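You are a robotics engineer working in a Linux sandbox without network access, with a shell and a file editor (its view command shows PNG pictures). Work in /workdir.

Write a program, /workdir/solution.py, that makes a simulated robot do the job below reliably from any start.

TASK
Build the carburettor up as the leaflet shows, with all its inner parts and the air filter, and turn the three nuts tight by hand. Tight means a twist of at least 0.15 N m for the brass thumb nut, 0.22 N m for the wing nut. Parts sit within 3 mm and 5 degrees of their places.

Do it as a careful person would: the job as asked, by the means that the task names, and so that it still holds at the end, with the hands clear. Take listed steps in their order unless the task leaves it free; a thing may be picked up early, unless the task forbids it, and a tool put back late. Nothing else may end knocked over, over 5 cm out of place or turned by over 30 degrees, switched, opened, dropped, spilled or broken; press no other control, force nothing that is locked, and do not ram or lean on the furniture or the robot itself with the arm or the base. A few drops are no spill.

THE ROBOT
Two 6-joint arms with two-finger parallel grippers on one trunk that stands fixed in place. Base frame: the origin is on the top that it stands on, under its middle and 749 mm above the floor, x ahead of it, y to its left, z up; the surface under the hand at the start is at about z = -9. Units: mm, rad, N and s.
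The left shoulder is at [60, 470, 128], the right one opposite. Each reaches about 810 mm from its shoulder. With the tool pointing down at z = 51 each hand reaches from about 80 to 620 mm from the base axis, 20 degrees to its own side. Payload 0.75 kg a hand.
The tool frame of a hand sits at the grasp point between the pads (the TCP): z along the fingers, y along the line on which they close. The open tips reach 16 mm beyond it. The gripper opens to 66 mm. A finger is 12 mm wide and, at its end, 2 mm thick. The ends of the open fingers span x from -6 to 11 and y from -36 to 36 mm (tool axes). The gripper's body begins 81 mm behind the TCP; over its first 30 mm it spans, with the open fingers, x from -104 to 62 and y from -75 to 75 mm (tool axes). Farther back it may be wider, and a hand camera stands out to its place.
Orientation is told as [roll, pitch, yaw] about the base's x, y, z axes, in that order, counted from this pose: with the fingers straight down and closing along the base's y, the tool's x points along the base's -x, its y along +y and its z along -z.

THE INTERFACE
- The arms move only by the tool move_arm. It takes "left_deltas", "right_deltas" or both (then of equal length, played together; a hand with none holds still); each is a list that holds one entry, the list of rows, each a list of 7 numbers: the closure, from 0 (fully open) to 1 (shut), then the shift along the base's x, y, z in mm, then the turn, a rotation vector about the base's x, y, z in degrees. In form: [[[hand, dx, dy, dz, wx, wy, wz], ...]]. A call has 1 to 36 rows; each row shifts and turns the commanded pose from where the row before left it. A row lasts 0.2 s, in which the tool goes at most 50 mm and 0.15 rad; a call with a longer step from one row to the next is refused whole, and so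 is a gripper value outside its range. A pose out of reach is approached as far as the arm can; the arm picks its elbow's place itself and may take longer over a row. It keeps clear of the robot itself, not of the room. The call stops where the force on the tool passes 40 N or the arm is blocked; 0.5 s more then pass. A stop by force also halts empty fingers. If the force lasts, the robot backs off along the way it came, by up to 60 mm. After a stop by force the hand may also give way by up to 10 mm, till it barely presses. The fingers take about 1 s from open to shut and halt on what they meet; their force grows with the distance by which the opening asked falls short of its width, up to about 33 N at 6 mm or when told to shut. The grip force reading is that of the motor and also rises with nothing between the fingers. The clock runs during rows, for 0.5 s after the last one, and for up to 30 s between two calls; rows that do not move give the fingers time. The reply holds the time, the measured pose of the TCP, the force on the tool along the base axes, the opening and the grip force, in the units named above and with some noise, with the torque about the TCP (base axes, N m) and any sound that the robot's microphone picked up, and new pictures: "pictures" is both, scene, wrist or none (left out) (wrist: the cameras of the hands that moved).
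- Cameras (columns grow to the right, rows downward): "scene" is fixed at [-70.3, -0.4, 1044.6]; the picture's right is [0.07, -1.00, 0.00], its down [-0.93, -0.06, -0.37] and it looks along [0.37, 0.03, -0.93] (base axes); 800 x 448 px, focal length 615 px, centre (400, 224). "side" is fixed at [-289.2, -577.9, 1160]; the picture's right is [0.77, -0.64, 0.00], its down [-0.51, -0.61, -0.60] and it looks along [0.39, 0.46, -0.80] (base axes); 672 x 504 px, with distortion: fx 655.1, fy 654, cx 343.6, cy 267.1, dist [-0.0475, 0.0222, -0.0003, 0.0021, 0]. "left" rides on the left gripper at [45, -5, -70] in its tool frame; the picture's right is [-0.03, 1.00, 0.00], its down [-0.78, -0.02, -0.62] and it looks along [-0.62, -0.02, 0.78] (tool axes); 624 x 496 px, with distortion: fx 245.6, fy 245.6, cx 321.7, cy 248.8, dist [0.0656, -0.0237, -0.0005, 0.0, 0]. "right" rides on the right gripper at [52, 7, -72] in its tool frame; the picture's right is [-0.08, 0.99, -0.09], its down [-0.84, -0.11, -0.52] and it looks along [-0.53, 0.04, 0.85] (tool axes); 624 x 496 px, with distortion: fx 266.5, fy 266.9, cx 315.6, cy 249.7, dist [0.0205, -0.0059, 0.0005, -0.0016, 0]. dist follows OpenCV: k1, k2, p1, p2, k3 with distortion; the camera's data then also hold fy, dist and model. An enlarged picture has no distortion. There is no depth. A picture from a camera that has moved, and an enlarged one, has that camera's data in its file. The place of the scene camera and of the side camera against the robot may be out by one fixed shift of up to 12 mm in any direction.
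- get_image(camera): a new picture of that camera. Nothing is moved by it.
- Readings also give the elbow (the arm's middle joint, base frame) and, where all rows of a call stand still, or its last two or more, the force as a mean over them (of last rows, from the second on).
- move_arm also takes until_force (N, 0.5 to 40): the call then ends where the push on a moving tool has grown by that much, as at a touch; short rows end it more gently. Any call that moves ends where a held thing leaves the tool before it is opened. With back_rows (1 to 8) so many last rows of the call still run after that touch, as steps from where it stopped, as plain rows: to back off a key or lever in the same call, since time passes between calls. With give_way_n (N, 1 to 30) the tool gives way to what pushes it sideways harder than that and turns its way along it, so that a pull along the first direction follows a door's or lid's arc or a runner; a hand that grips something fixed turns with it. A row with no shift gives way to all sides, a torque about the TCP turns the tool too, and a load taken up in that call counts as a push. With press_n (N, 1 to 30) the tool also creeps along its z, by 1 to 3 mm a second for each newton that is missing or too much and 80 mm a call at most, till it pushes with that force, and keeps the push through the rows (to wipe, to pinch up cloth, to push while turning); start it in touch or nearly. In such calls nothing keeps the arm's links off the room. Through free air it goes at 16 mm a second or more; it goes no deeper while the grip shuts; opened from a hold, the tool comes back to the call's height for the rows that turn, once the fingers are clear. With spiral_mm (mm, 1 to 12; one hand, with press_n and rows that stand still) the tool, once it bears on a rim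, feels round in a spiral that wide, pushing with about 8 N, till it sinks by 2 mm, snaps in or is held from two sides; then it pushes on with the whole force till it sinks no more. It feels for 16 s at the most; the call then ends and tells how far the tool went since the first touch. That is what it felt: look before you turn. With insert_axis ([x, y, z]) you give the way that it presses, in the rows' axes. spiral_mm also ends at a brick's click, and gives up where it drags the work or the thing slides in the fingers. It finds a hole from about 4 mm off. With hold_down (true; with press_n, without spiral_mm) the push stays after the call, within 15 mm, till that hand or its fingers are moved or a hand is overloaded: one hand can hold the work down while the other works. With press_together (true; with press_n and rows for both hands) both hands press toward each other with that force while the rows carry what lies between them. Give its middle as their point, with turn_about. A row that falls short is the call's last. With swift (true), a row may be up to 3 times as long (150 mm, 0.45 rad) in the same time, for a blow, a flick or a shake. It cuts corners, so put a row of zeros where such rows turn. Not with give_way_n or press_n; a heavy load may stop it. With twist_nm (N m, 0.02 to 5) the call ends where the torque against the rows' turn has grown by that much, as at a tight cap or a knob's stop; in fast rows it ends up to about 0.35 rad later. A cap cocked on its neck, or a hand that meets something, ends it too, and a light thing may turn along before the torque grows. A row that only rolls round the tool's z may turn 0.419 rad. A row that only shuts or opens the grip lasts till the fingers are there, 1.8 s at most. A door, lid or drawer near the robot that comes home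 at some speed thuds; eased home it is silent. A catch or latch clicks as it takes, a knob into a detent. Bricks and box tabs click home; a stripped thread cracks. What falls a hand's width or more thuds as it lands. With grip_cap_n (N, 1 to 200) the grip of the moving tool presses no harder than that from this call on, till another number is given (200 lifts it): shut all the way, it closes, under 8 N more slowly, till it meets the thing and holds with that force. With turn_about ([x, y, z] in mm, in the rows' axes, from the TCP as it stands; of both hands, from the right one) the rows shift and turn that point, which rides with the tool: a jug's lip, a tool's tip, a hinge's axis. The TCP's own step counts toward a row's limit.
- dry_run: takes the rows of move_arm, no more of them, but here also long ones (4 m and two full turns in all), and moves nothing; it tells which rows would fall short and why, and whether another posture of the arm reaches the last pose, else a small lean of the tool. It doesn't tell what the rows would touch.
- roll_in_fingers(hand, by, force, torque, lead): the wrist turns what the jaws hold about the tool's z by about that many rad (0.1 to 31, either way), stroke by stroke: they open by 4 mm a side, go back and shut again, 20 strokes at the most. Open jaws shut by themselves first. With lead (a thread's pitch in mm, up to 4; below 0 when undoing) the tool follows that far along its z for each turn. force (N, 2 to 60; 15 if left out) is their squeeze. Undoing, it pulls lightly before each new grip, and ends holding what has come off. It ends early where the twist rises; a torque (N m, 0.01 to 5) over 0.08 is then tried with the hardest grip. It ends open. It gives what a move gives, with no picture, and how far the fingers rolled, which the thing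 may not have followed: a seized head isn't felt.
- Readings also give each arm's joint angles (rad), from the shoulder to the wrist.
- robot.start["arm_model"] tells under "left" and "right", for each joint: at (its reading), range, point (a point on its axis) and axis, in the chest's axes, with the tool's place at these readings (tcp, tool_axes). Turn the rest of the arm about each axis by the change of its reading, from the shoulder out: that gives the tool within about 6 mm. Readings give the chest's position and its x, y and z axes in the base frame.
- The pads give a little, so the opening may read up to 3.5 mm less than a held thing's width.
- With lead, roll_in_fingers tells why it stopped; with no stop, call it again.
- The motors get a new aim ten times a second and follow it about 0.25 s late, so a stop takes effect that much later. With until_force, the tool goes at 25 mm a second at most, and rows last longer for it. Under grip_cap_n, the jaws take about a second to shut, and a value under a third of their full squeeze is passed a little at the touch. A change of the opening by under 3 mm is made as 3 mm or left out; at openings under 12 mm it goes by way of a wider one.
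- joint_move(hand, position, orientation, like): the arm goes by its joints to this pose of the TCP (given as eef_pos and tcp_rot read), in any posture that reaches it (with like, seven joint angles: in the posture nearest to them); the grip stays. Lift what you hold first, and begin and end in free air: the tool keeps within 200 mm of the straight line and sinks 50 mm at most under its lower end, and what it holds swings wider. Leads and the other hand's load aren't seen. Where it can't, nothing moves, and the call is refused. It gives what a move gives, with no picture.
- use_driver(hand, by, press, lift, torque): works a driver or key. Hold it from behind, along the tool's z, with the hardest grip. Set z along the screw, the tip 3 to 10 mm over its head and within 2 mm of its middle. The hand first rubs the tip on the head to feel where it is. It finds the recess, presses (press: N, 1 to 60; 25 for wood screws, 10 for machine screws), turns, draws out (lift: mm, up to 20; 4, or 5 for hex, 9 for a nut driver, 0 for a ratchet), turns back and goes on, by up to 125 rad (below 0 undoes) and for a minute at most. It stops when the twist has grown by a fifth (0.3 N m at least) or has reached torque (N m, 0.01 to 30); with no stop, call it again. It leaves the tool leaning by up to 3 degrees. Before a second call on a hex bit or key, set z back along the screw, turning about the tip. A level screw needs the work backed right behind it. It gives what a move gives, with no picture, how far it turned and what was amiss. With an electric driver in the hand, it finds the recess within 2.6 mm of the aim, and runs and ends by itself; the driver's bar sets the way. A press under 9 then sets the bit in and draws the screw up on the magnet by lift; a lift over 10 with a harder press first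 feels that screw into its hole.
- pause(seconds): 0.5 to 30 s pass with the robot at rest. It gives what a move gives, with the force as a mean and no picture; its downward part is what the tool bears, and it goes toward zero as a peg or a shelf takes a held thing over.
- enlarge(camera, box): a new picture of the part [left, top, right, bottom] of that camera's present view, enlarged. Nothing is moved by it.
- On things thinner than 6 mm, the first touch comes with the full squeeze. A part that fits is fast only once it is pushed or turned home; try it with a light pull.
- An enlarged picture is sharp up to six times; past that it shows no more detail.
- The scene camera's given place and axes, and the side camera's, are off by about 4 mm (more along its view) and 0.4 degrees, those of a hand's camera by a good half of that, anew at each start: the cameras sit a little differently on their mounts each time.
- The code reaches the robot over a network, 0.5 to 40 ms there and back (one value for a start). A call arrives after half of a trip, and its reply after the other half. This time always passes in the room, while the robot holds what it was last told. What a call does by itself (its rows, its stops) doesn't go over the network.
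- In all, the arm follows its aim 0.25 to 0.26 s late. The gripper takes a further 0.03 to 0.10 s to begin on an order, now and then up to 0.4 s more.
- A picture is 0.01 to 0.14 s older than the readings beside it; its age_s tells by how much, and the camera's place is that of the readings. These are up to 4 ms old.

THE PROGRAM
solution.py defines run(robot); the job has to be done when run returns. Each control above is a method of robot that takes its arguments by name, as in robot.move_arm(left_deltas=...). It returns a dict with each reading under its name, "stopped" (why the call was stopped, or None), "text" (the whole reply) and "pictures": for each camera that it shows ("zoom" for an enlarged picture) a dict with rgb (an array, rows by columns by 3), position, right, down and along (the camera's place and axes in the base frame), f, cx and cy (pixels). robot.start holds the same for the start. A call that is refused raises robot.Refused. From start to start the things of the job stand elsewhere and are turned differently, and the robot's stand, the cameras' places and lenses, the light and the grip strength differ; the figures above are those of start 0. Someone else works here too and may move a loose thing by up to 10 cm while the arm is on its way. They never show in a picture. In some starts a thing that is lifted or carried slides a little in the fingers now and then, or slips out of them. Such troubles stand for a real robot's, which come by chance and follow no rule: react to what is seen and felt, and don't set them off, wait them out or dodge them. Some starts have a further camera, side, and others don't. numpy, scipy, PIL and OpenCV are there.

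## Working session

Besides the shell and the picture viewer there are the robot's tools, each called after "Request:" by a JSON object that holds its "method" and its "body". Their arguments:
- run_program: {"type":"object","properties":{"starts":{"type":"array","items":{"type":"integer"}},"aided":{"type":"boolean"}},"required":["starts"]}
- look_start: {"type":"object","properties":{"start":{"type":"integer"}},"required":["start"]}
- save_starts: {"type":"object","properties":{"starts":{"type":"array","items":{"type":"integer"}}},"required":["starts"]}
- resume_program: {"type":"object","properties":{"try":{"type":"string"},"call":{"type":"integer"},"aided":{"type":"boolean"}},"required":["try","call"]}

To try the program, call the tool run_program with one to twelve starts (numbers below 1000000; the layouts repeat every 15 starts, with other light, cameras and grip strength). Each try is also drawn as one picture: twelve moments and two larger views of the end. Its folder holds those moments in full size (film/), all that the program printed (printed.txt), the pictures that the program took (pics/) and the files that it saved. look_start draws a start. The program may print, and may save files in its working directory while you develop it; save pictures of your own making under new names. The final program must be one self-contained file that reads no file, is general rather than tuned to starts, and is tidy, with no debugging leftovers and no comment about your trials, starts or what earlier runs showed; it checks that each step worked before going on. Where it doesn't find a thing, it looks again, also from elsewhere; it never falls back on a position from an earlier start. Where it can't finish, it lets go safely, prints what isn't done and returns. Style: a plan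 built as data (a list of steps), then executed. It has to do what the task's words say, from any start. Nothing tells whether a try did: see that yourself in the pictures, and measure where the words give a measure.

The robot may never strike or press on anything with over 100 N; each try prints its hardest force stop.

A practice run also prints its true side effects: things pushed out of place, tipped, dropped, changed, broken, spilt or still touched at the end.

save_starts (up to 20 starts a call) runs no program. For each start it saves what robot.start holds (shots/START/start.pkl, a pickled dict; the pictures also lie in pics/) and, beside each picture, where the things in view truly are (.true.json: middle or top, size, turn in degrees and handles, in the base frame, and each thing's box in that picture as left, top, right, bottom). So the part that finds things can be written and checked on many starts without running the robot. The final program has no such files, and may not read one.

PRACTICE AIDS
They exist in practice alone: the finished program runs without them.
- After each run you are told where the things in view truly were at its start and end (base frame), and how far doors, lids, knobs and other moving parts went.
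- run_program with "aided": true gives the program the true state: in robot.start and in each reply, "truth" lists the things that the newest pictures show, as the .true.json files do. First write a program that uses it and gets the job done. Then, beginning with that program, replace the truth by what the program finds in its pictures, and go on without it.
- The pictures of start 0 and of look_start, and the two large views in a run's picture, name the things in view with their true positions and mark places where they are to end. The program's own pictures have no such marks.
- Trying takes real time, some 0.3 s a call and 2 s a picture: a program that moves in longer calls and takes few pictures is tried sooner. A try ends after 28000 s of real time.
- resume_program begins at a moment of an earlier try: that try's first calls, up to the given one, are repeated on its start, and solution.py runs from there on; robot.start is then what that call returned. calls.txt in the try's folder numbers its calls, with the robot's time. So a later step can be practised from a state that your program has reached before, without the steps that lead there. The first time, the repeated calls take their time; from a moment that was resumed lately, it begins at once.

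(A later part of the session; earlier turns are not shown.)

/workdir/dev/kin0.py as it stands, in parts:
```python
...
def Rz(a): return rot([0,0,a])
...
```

View /workdir/v/a.png

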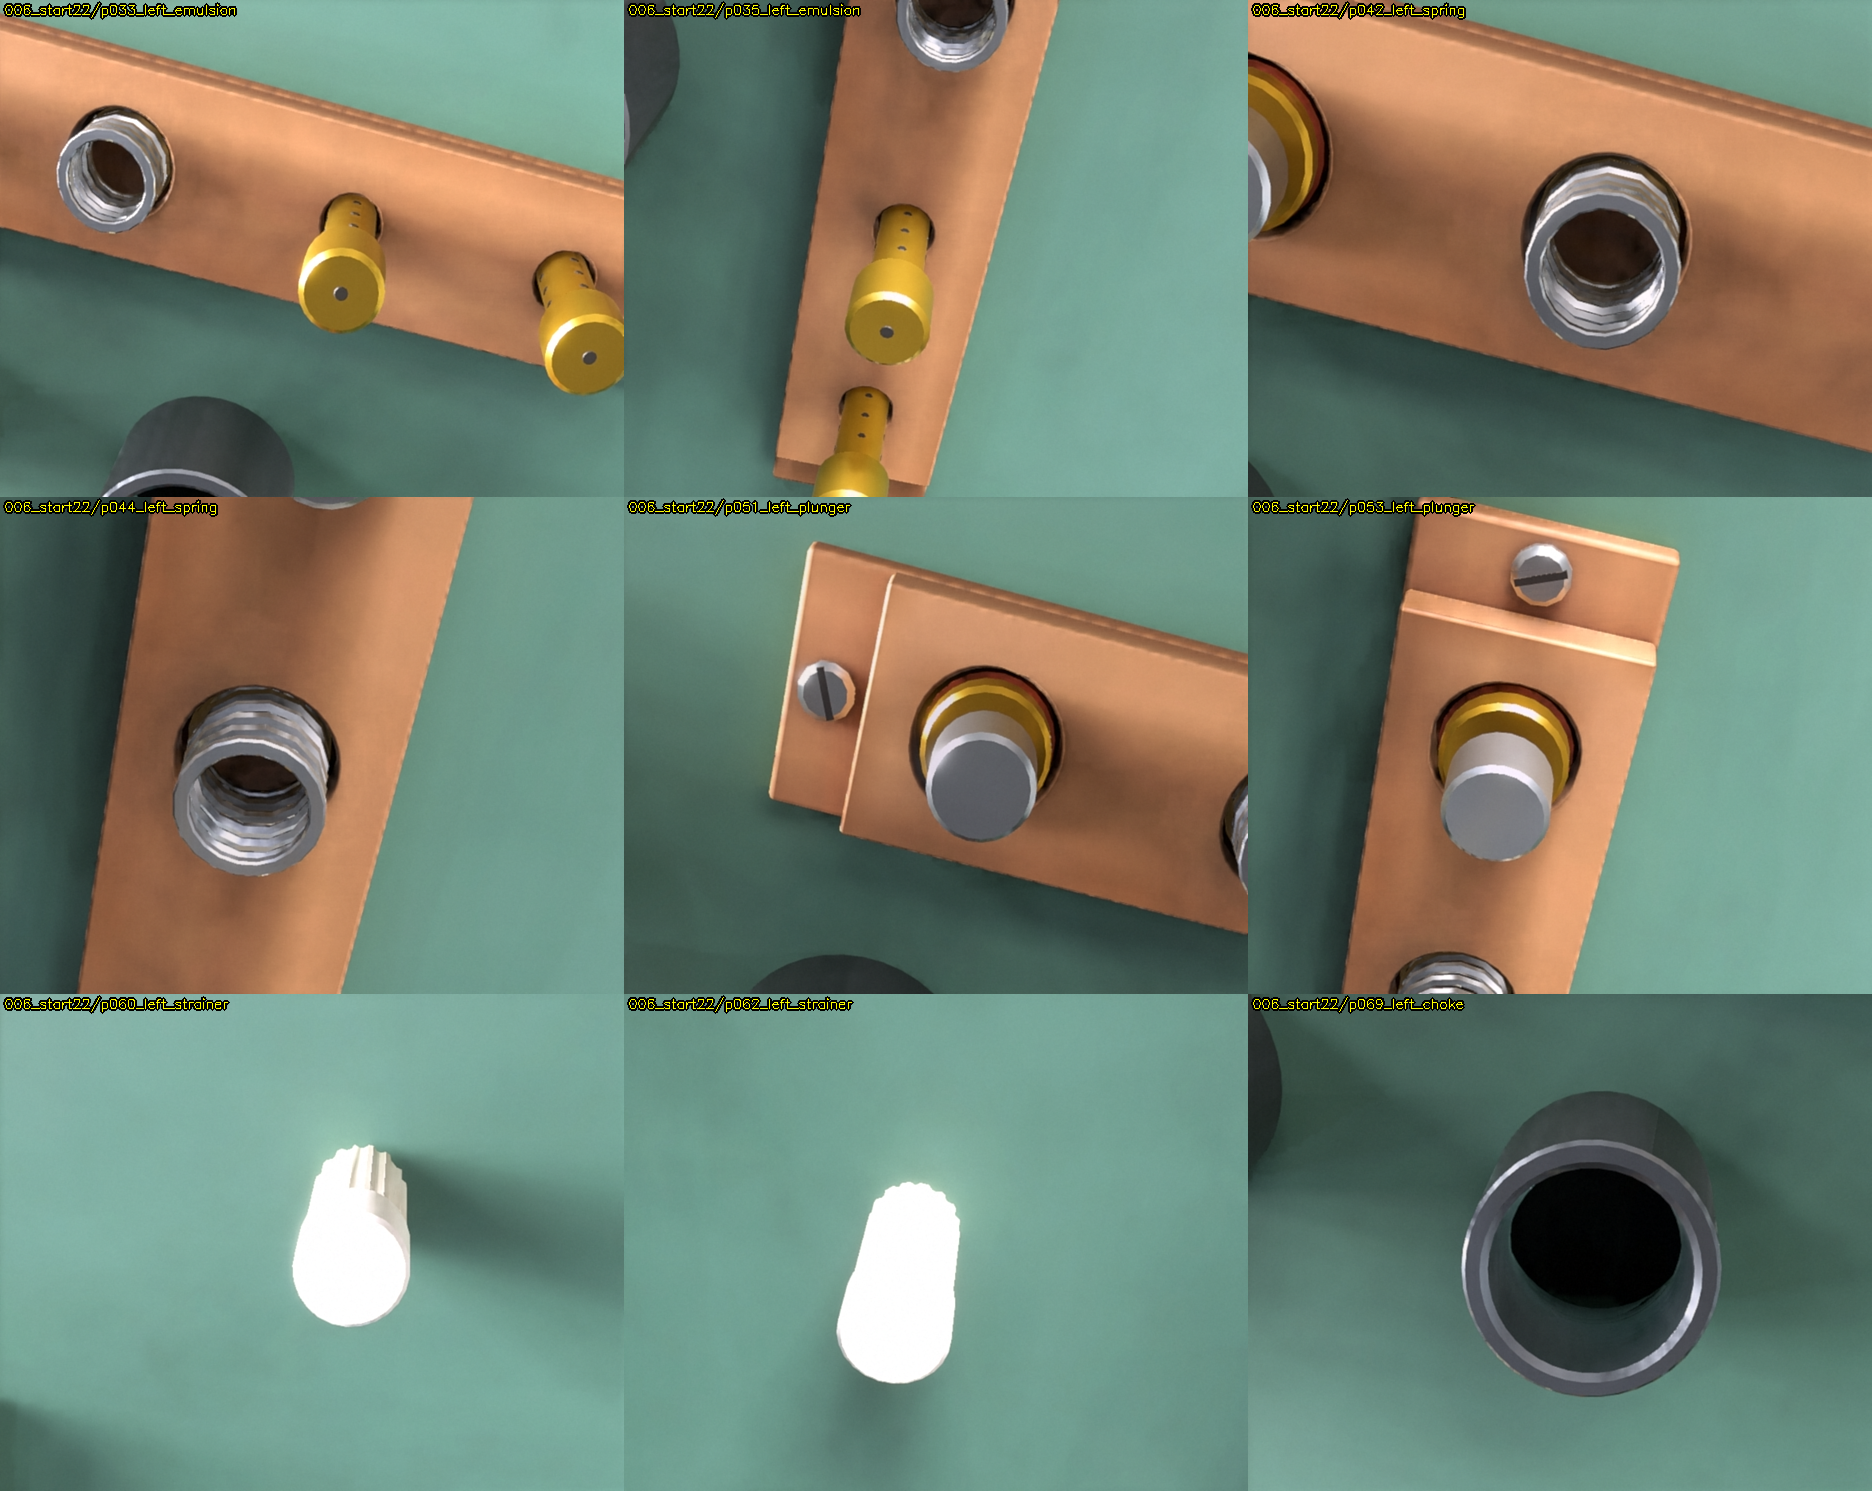

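View /workdir/v/b.png

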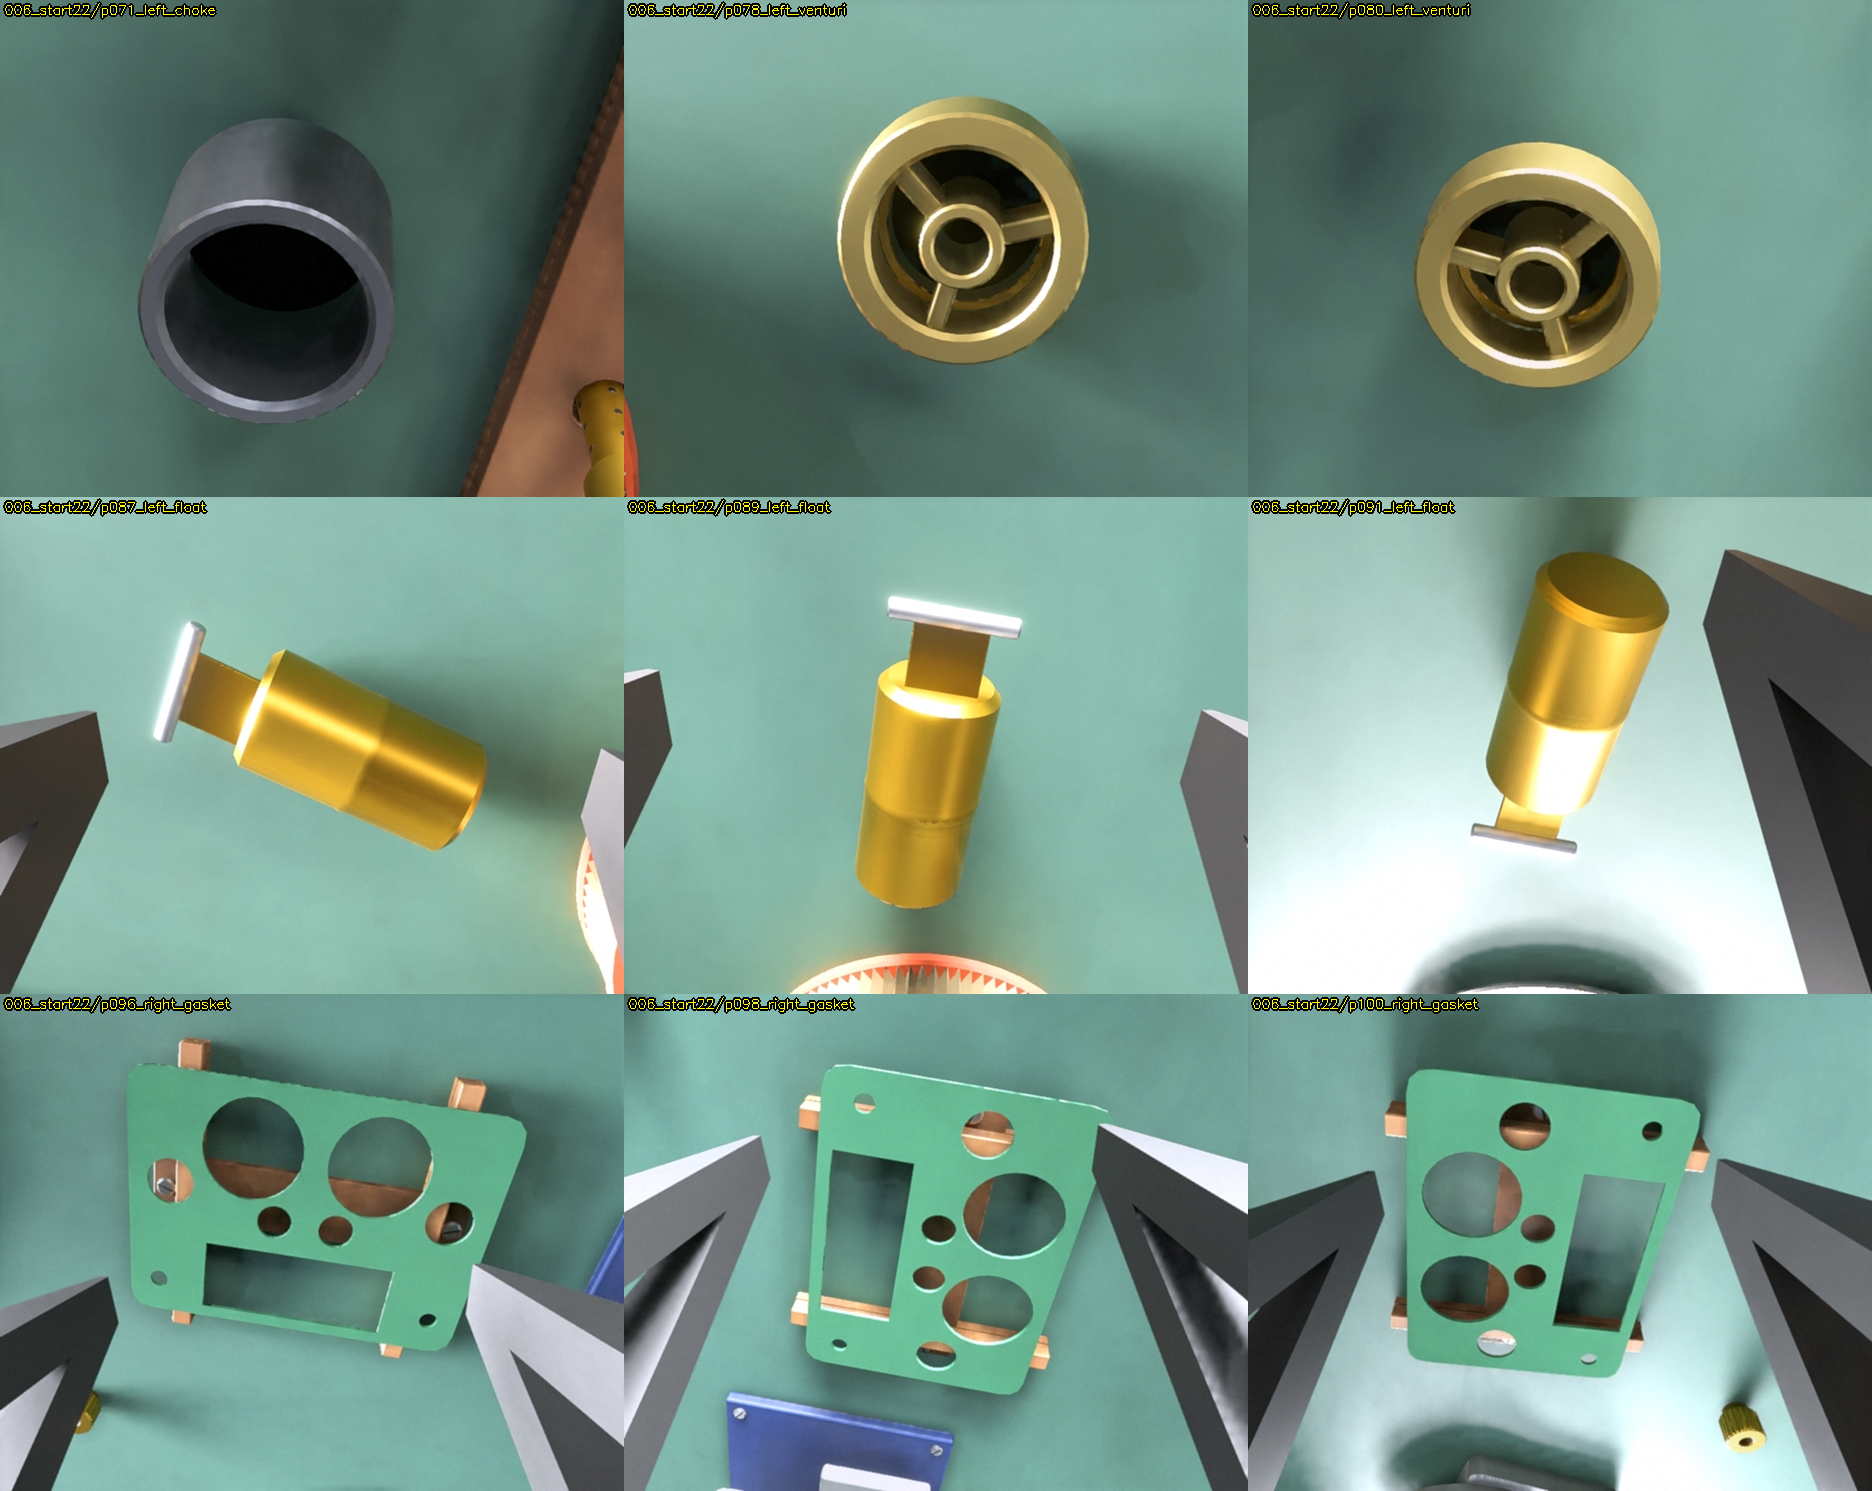

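View /workdir/v/c.png

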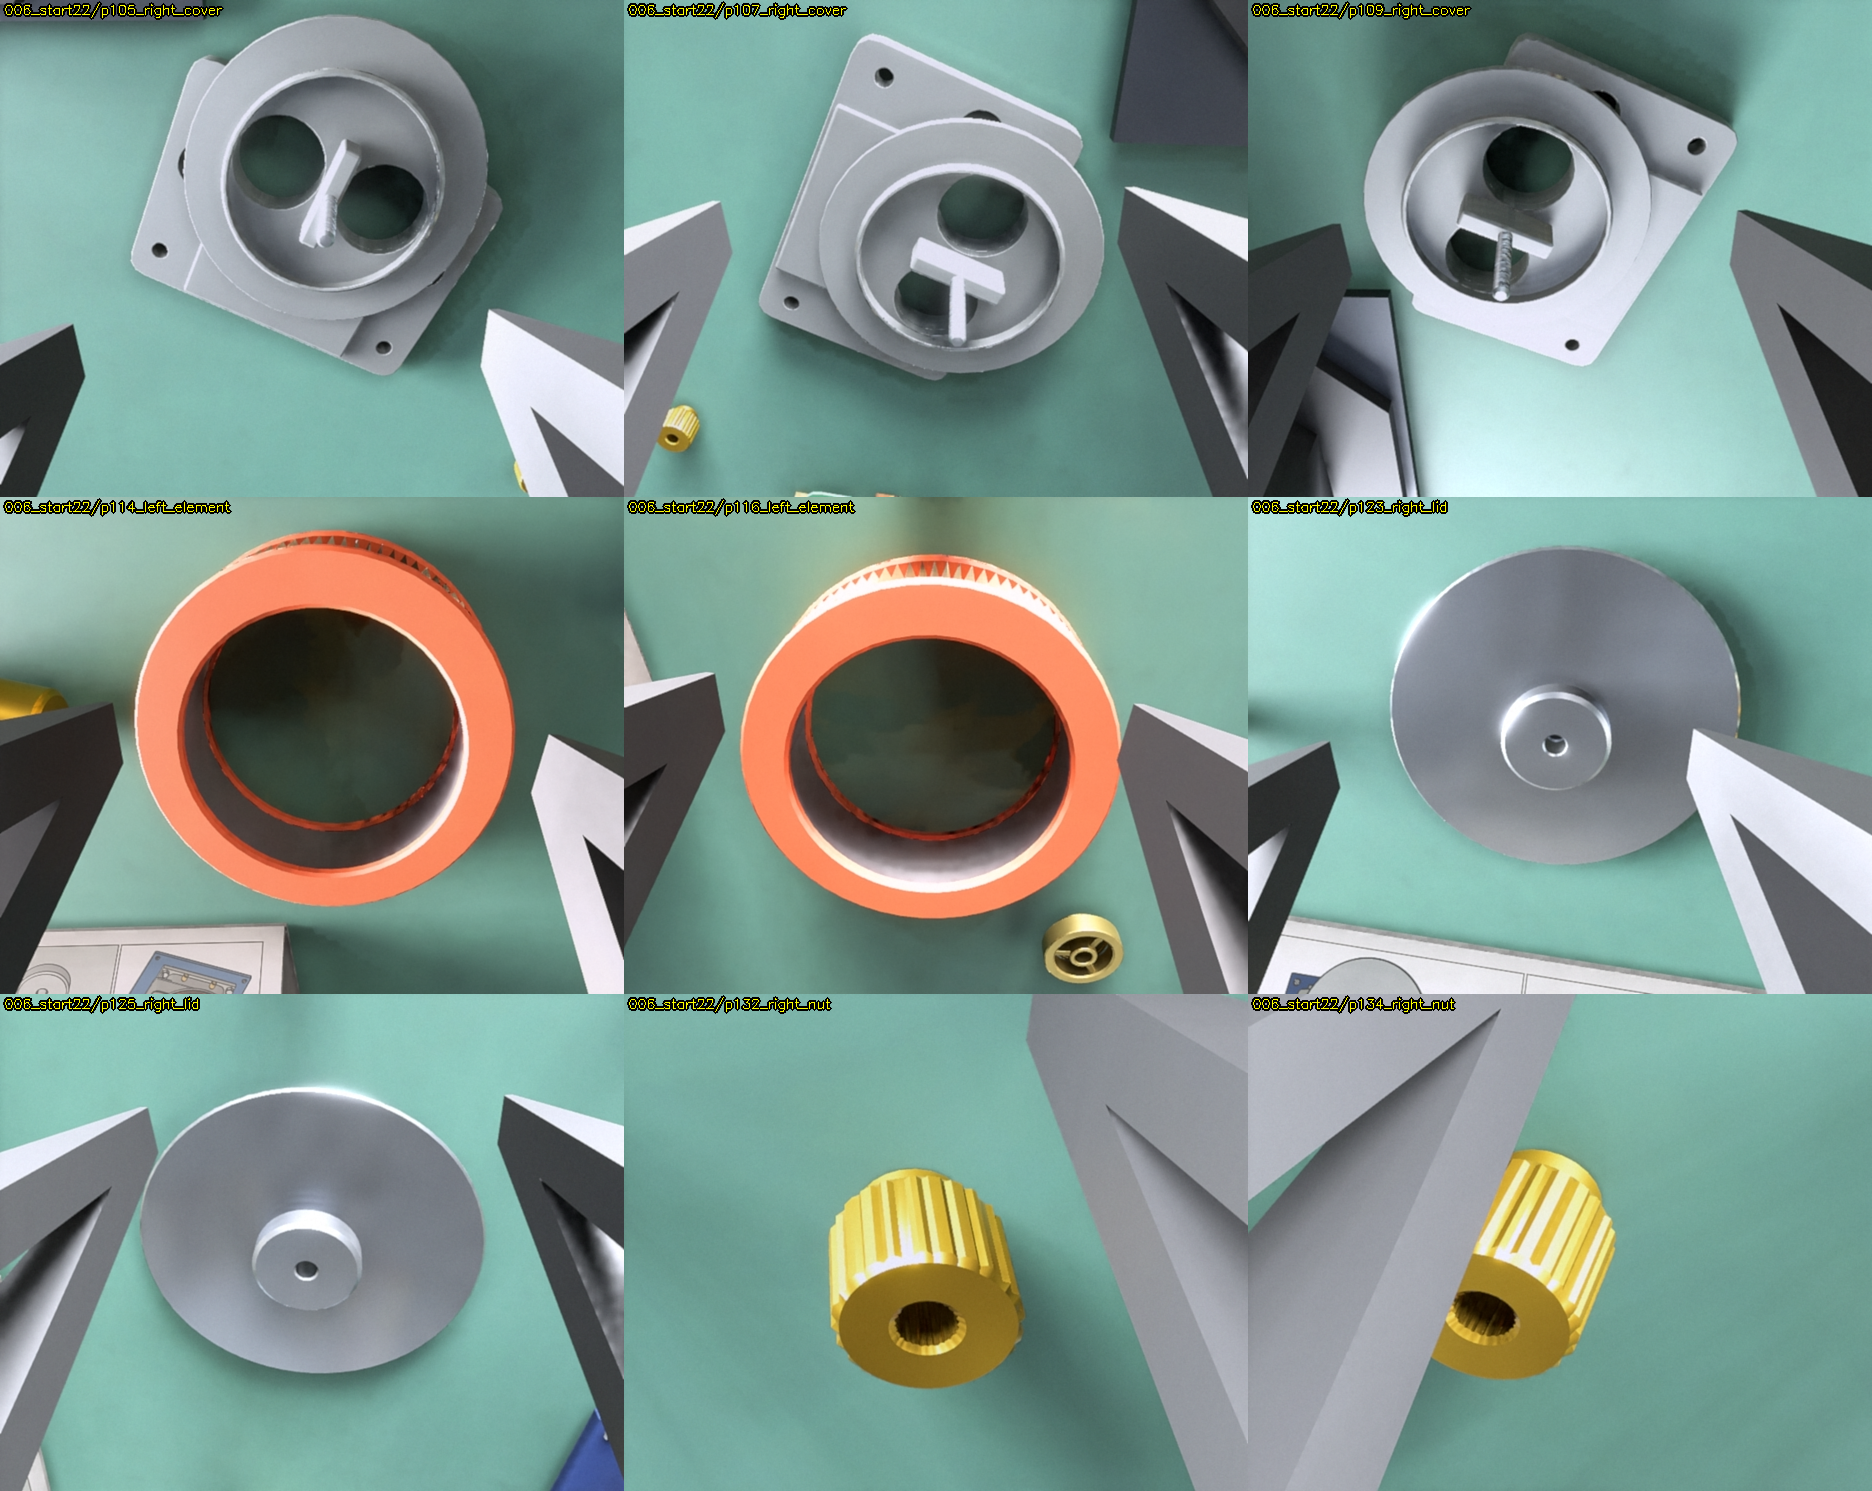

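View /workdir/v/d.png

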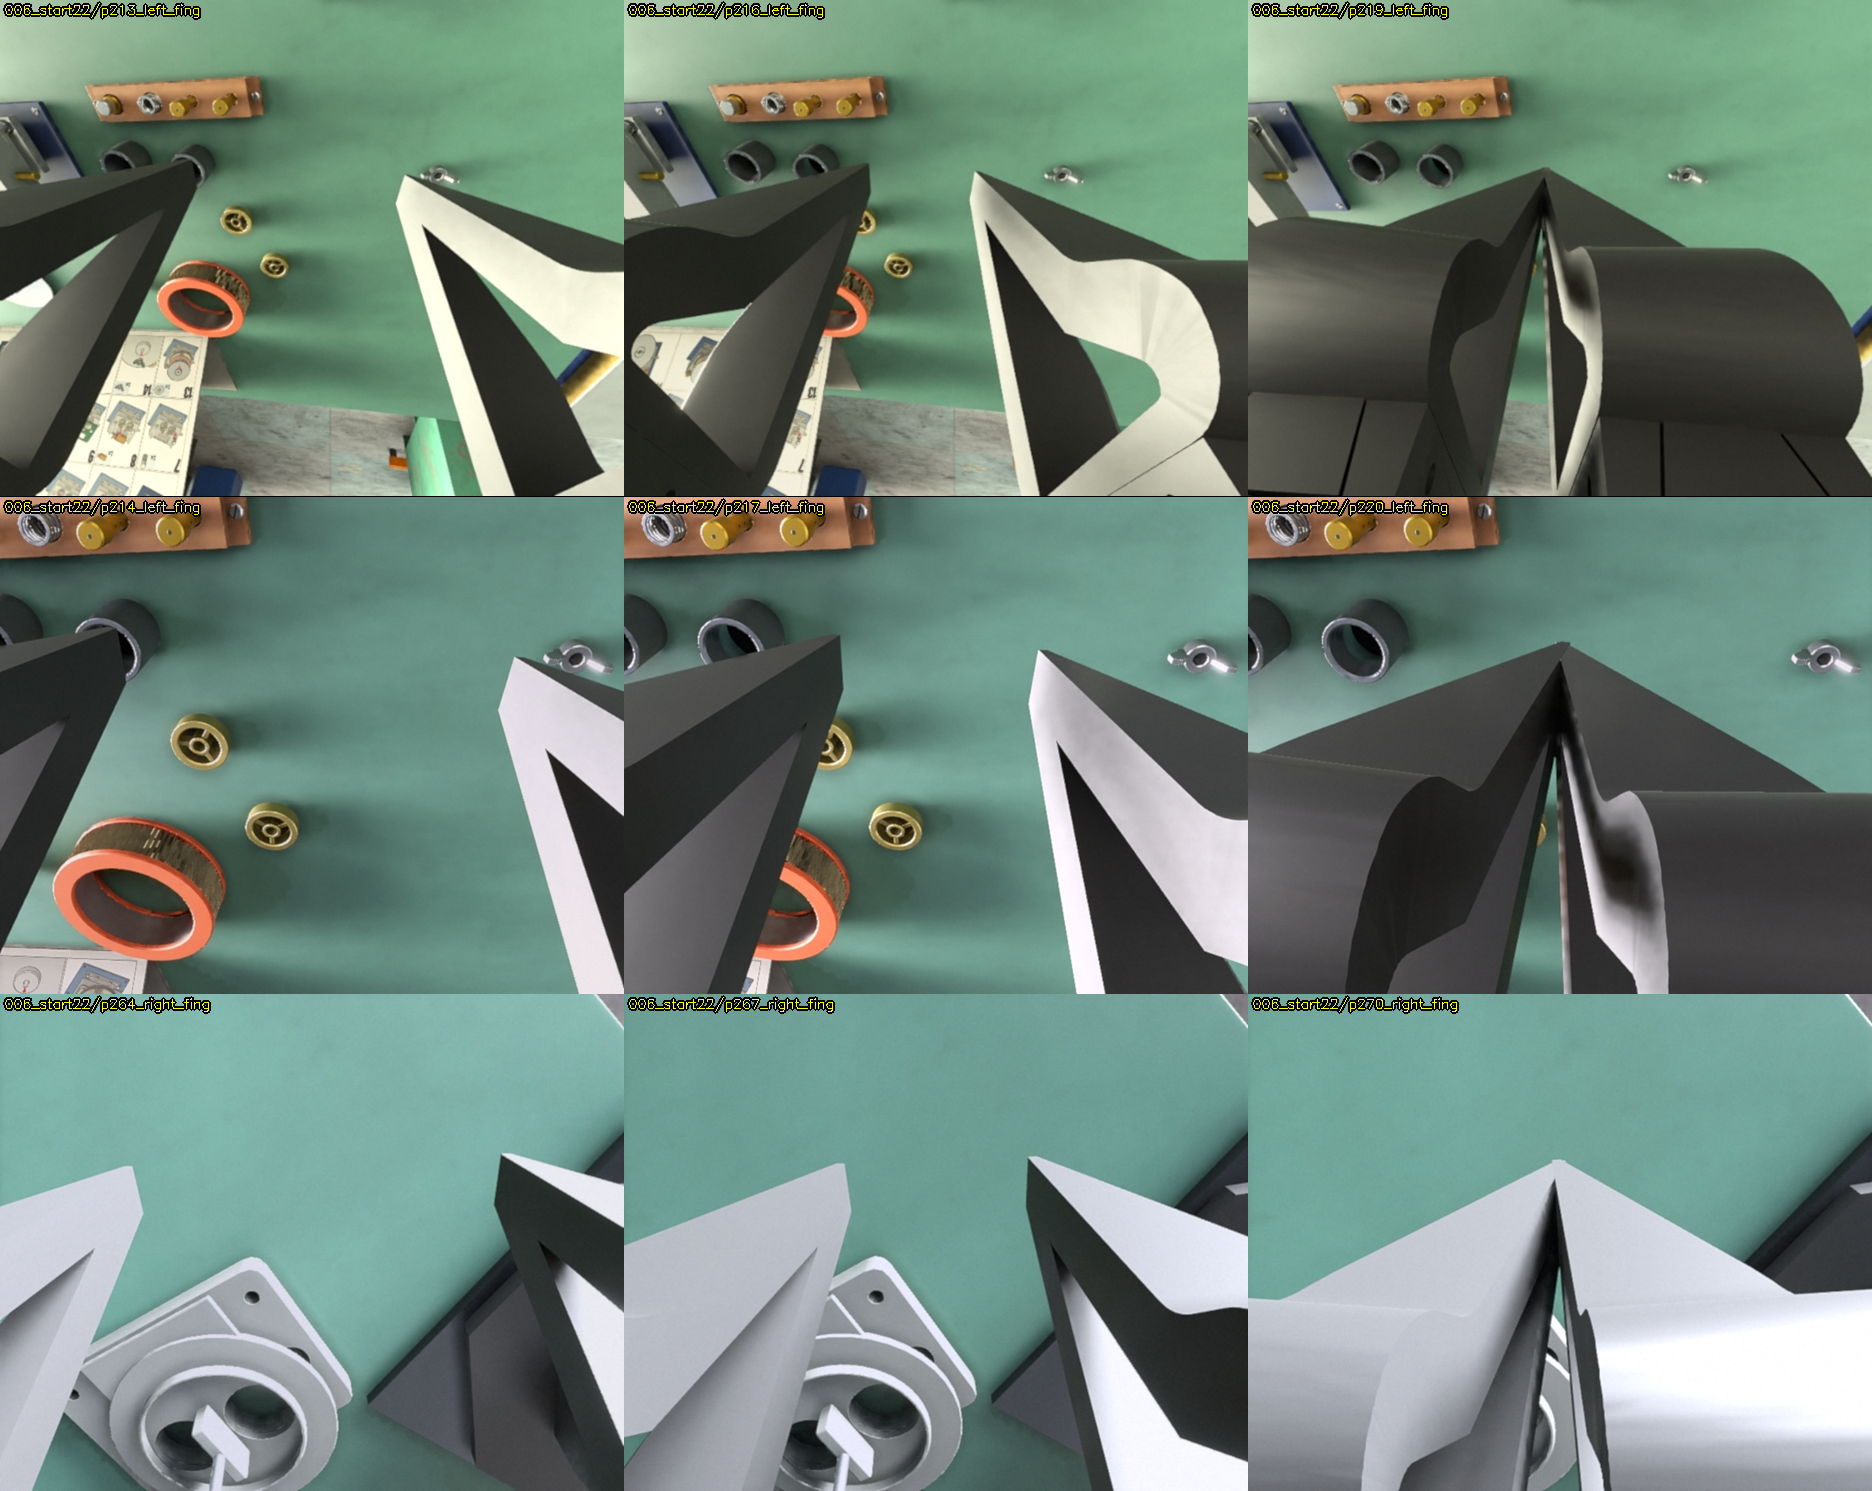

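```bash
cd /workdir/dev; cat > rect.py <<'E'
from kin0 import *
def load(run):
    L=pickle.load(open(f'/workdir/runs/{run}/log.pkl','rb')); out={}
    for l in L:
        if 'pic' in l:
            l['path']=f'/workdir/runs/{run}/'+l['name']; out[int(l['name'][1:4])]=l
    return out
def proj(p,P):
    v=(P-p['position'])@np.array([p['right'],p['down'],p['along']]).T
    return v[...,:2]/v[...,2:]*p['f']+[p['cx'],p['cy']]
def rectify(l,c,yaw,h=80,k=6):
    g=(np.arange(2*h*k+1)/k-h); X,Y=np.meshgrid(g,-g)
    P=np.stack([X,Y,0*X],-1)@Rz(np.radians(yaw)).T+c
    u=(proj(l['pic'],P)-.5).astype(np.float32)
    m=cv2.remap(cv2.imread(l['path']),u[...,0],u[...,1],cv2.INTER_CUBIC)
    for x in range(-h,h+1,10):
        for y in range(-h,h+1,10): cv2.circle(m,((x+h)*k,(h-y)*k),2 if x==0 or y==0 else 1,(0,0,255),-1)
    return m
E
python3 -c "
from rect import *
import json
for t in json.load(open('../shots/22/pics/000_scene.true.json'))['things']: print(t['name'],t['centre'],t['size'],t['foot_top_z'],t['yaw'])
L=load('006_start22')
cv2.imwrite('../v/a.png',np.vstack([np.hstack([rectify(L[11],[258,-102,6],-97),rectify(L[3],[310,80,52],-97)]),np.hstack([rectify(L[17],[310,80,52],-97),rectify(L[12],[228,-317,0],-113)])]))
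# scale per layout by LP on rounded sizes
import glob
S=[]
for i in range(15):
    seen={}
    for f in glob.glob(f'../shots/{i}/pics/*.true.json'):
        for t in json.load(open(f))['things']: seen[t['name']]=t
    names=sorted(seen); S.append(np.ravel([seen[n]['size'] for n in names]))
S=np.array(S); d=S.mean(0); s=S@d/(d@d); print(s.round(4)); d=s@S/(s@s)
for n,v in zip(names,d.reshape(-1,3)): print(n,v.round(2))
"
```

```text
brass emulsion tube [289.0, 335.0, 15.0] [11.0, 11.0, 35.0] [-3.0, 32.0] -97.0
brass emulsion tube [285.0, 302.0, 15.0] [11.0, 11.0, 35.0] [-3.0, 32.0] -97.0
pump spring [281.0, 267.0, 5.0] [14.0, 14.0, 15.0] [-3.0, 12.0] -97.0
pump plunger [276.0, 231.0, 7.0] [15.0, 15.0, 20.0] [-3.0, 17.0] -97.0
fuel strainer [237.0, 419.0, 11.0] [15.0, 15.0, 34.0] [-6.0, 27.0] -133.0
grey choke tube [324.0, 218.0, 8.0] [33.0, 33.0, 28.0] [-6.0, 22.0] -94.0
grey choke tube [336.0, 281.0, 8.0] [33.0, 33.0, 28.0] [-6.0, 22.0] -105.0
booster venturi [402.0, 302.0, 1.0] [33.0, 33.0, 14.0] [-6.0, 8.0] -102.0
booster venturi [469.0, 328.0, 1.0] [33.0, 33.0, 14.0] [-6.0, 8.0] -132.0
brass float [489.0, 99.0, 8.0] [68.0, 25.0, 29.0] [-6.0, 23.0] -110.0
green gasket [258.0, -102.0, 5.0] [129.0, 91.0, 1.0] [5.0, 6.0] -97.0
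top cover [228.0, -317.0, 29.0] [129.0, 126.0, 71.0] [-6.0, 65.0] -113.0
filter element [515.0, 222.0, 11.0] [112.0, 112.0, 35.0] [-6.0, 29.0] -103.0
filter lid [468.0, -75.0, 2.0] [116.0, 116.0, 16.0] [-6.0, 10.0] -78.0
brass thumb nut [469.0, -206.0, 3.0] [19.0, 19.0, 18.0] [-6.0, 11.0] -61.0
brass thumb nut [360.0, -208.0, 3.0] [19.0, 19.0, 18.0] [-6.0, 11.0] -121.0
[1.0378 0.9704 1.0059 0.9918 1.0021 0.9769 0.9769 0.976  0.9899 1.0171
 1.0202 1.0156 0.9894 1.0202 1.0099]
booster venturi [33.6 33.6 14.4]
brass emulsion tube [11.54 11.54 35.53]
brass float [69.53 25.8  29.6 ]
brass thumb nut [19.06 19.06 18.27]
filter element [114.93 114.93  36.4 ]
filter lid [118.67 118.67  16.33]
fuel strainer [15.06 15.06 34.53]
green gasket [132.07  93.87   1.74]
grey choke tube [33.87 33.87 28.67]
pump plunger [15.33 15.33 20.06]
pump spring [14.54 14.54 15.33]
top cover [132.07 129.27  72.8 ]
```

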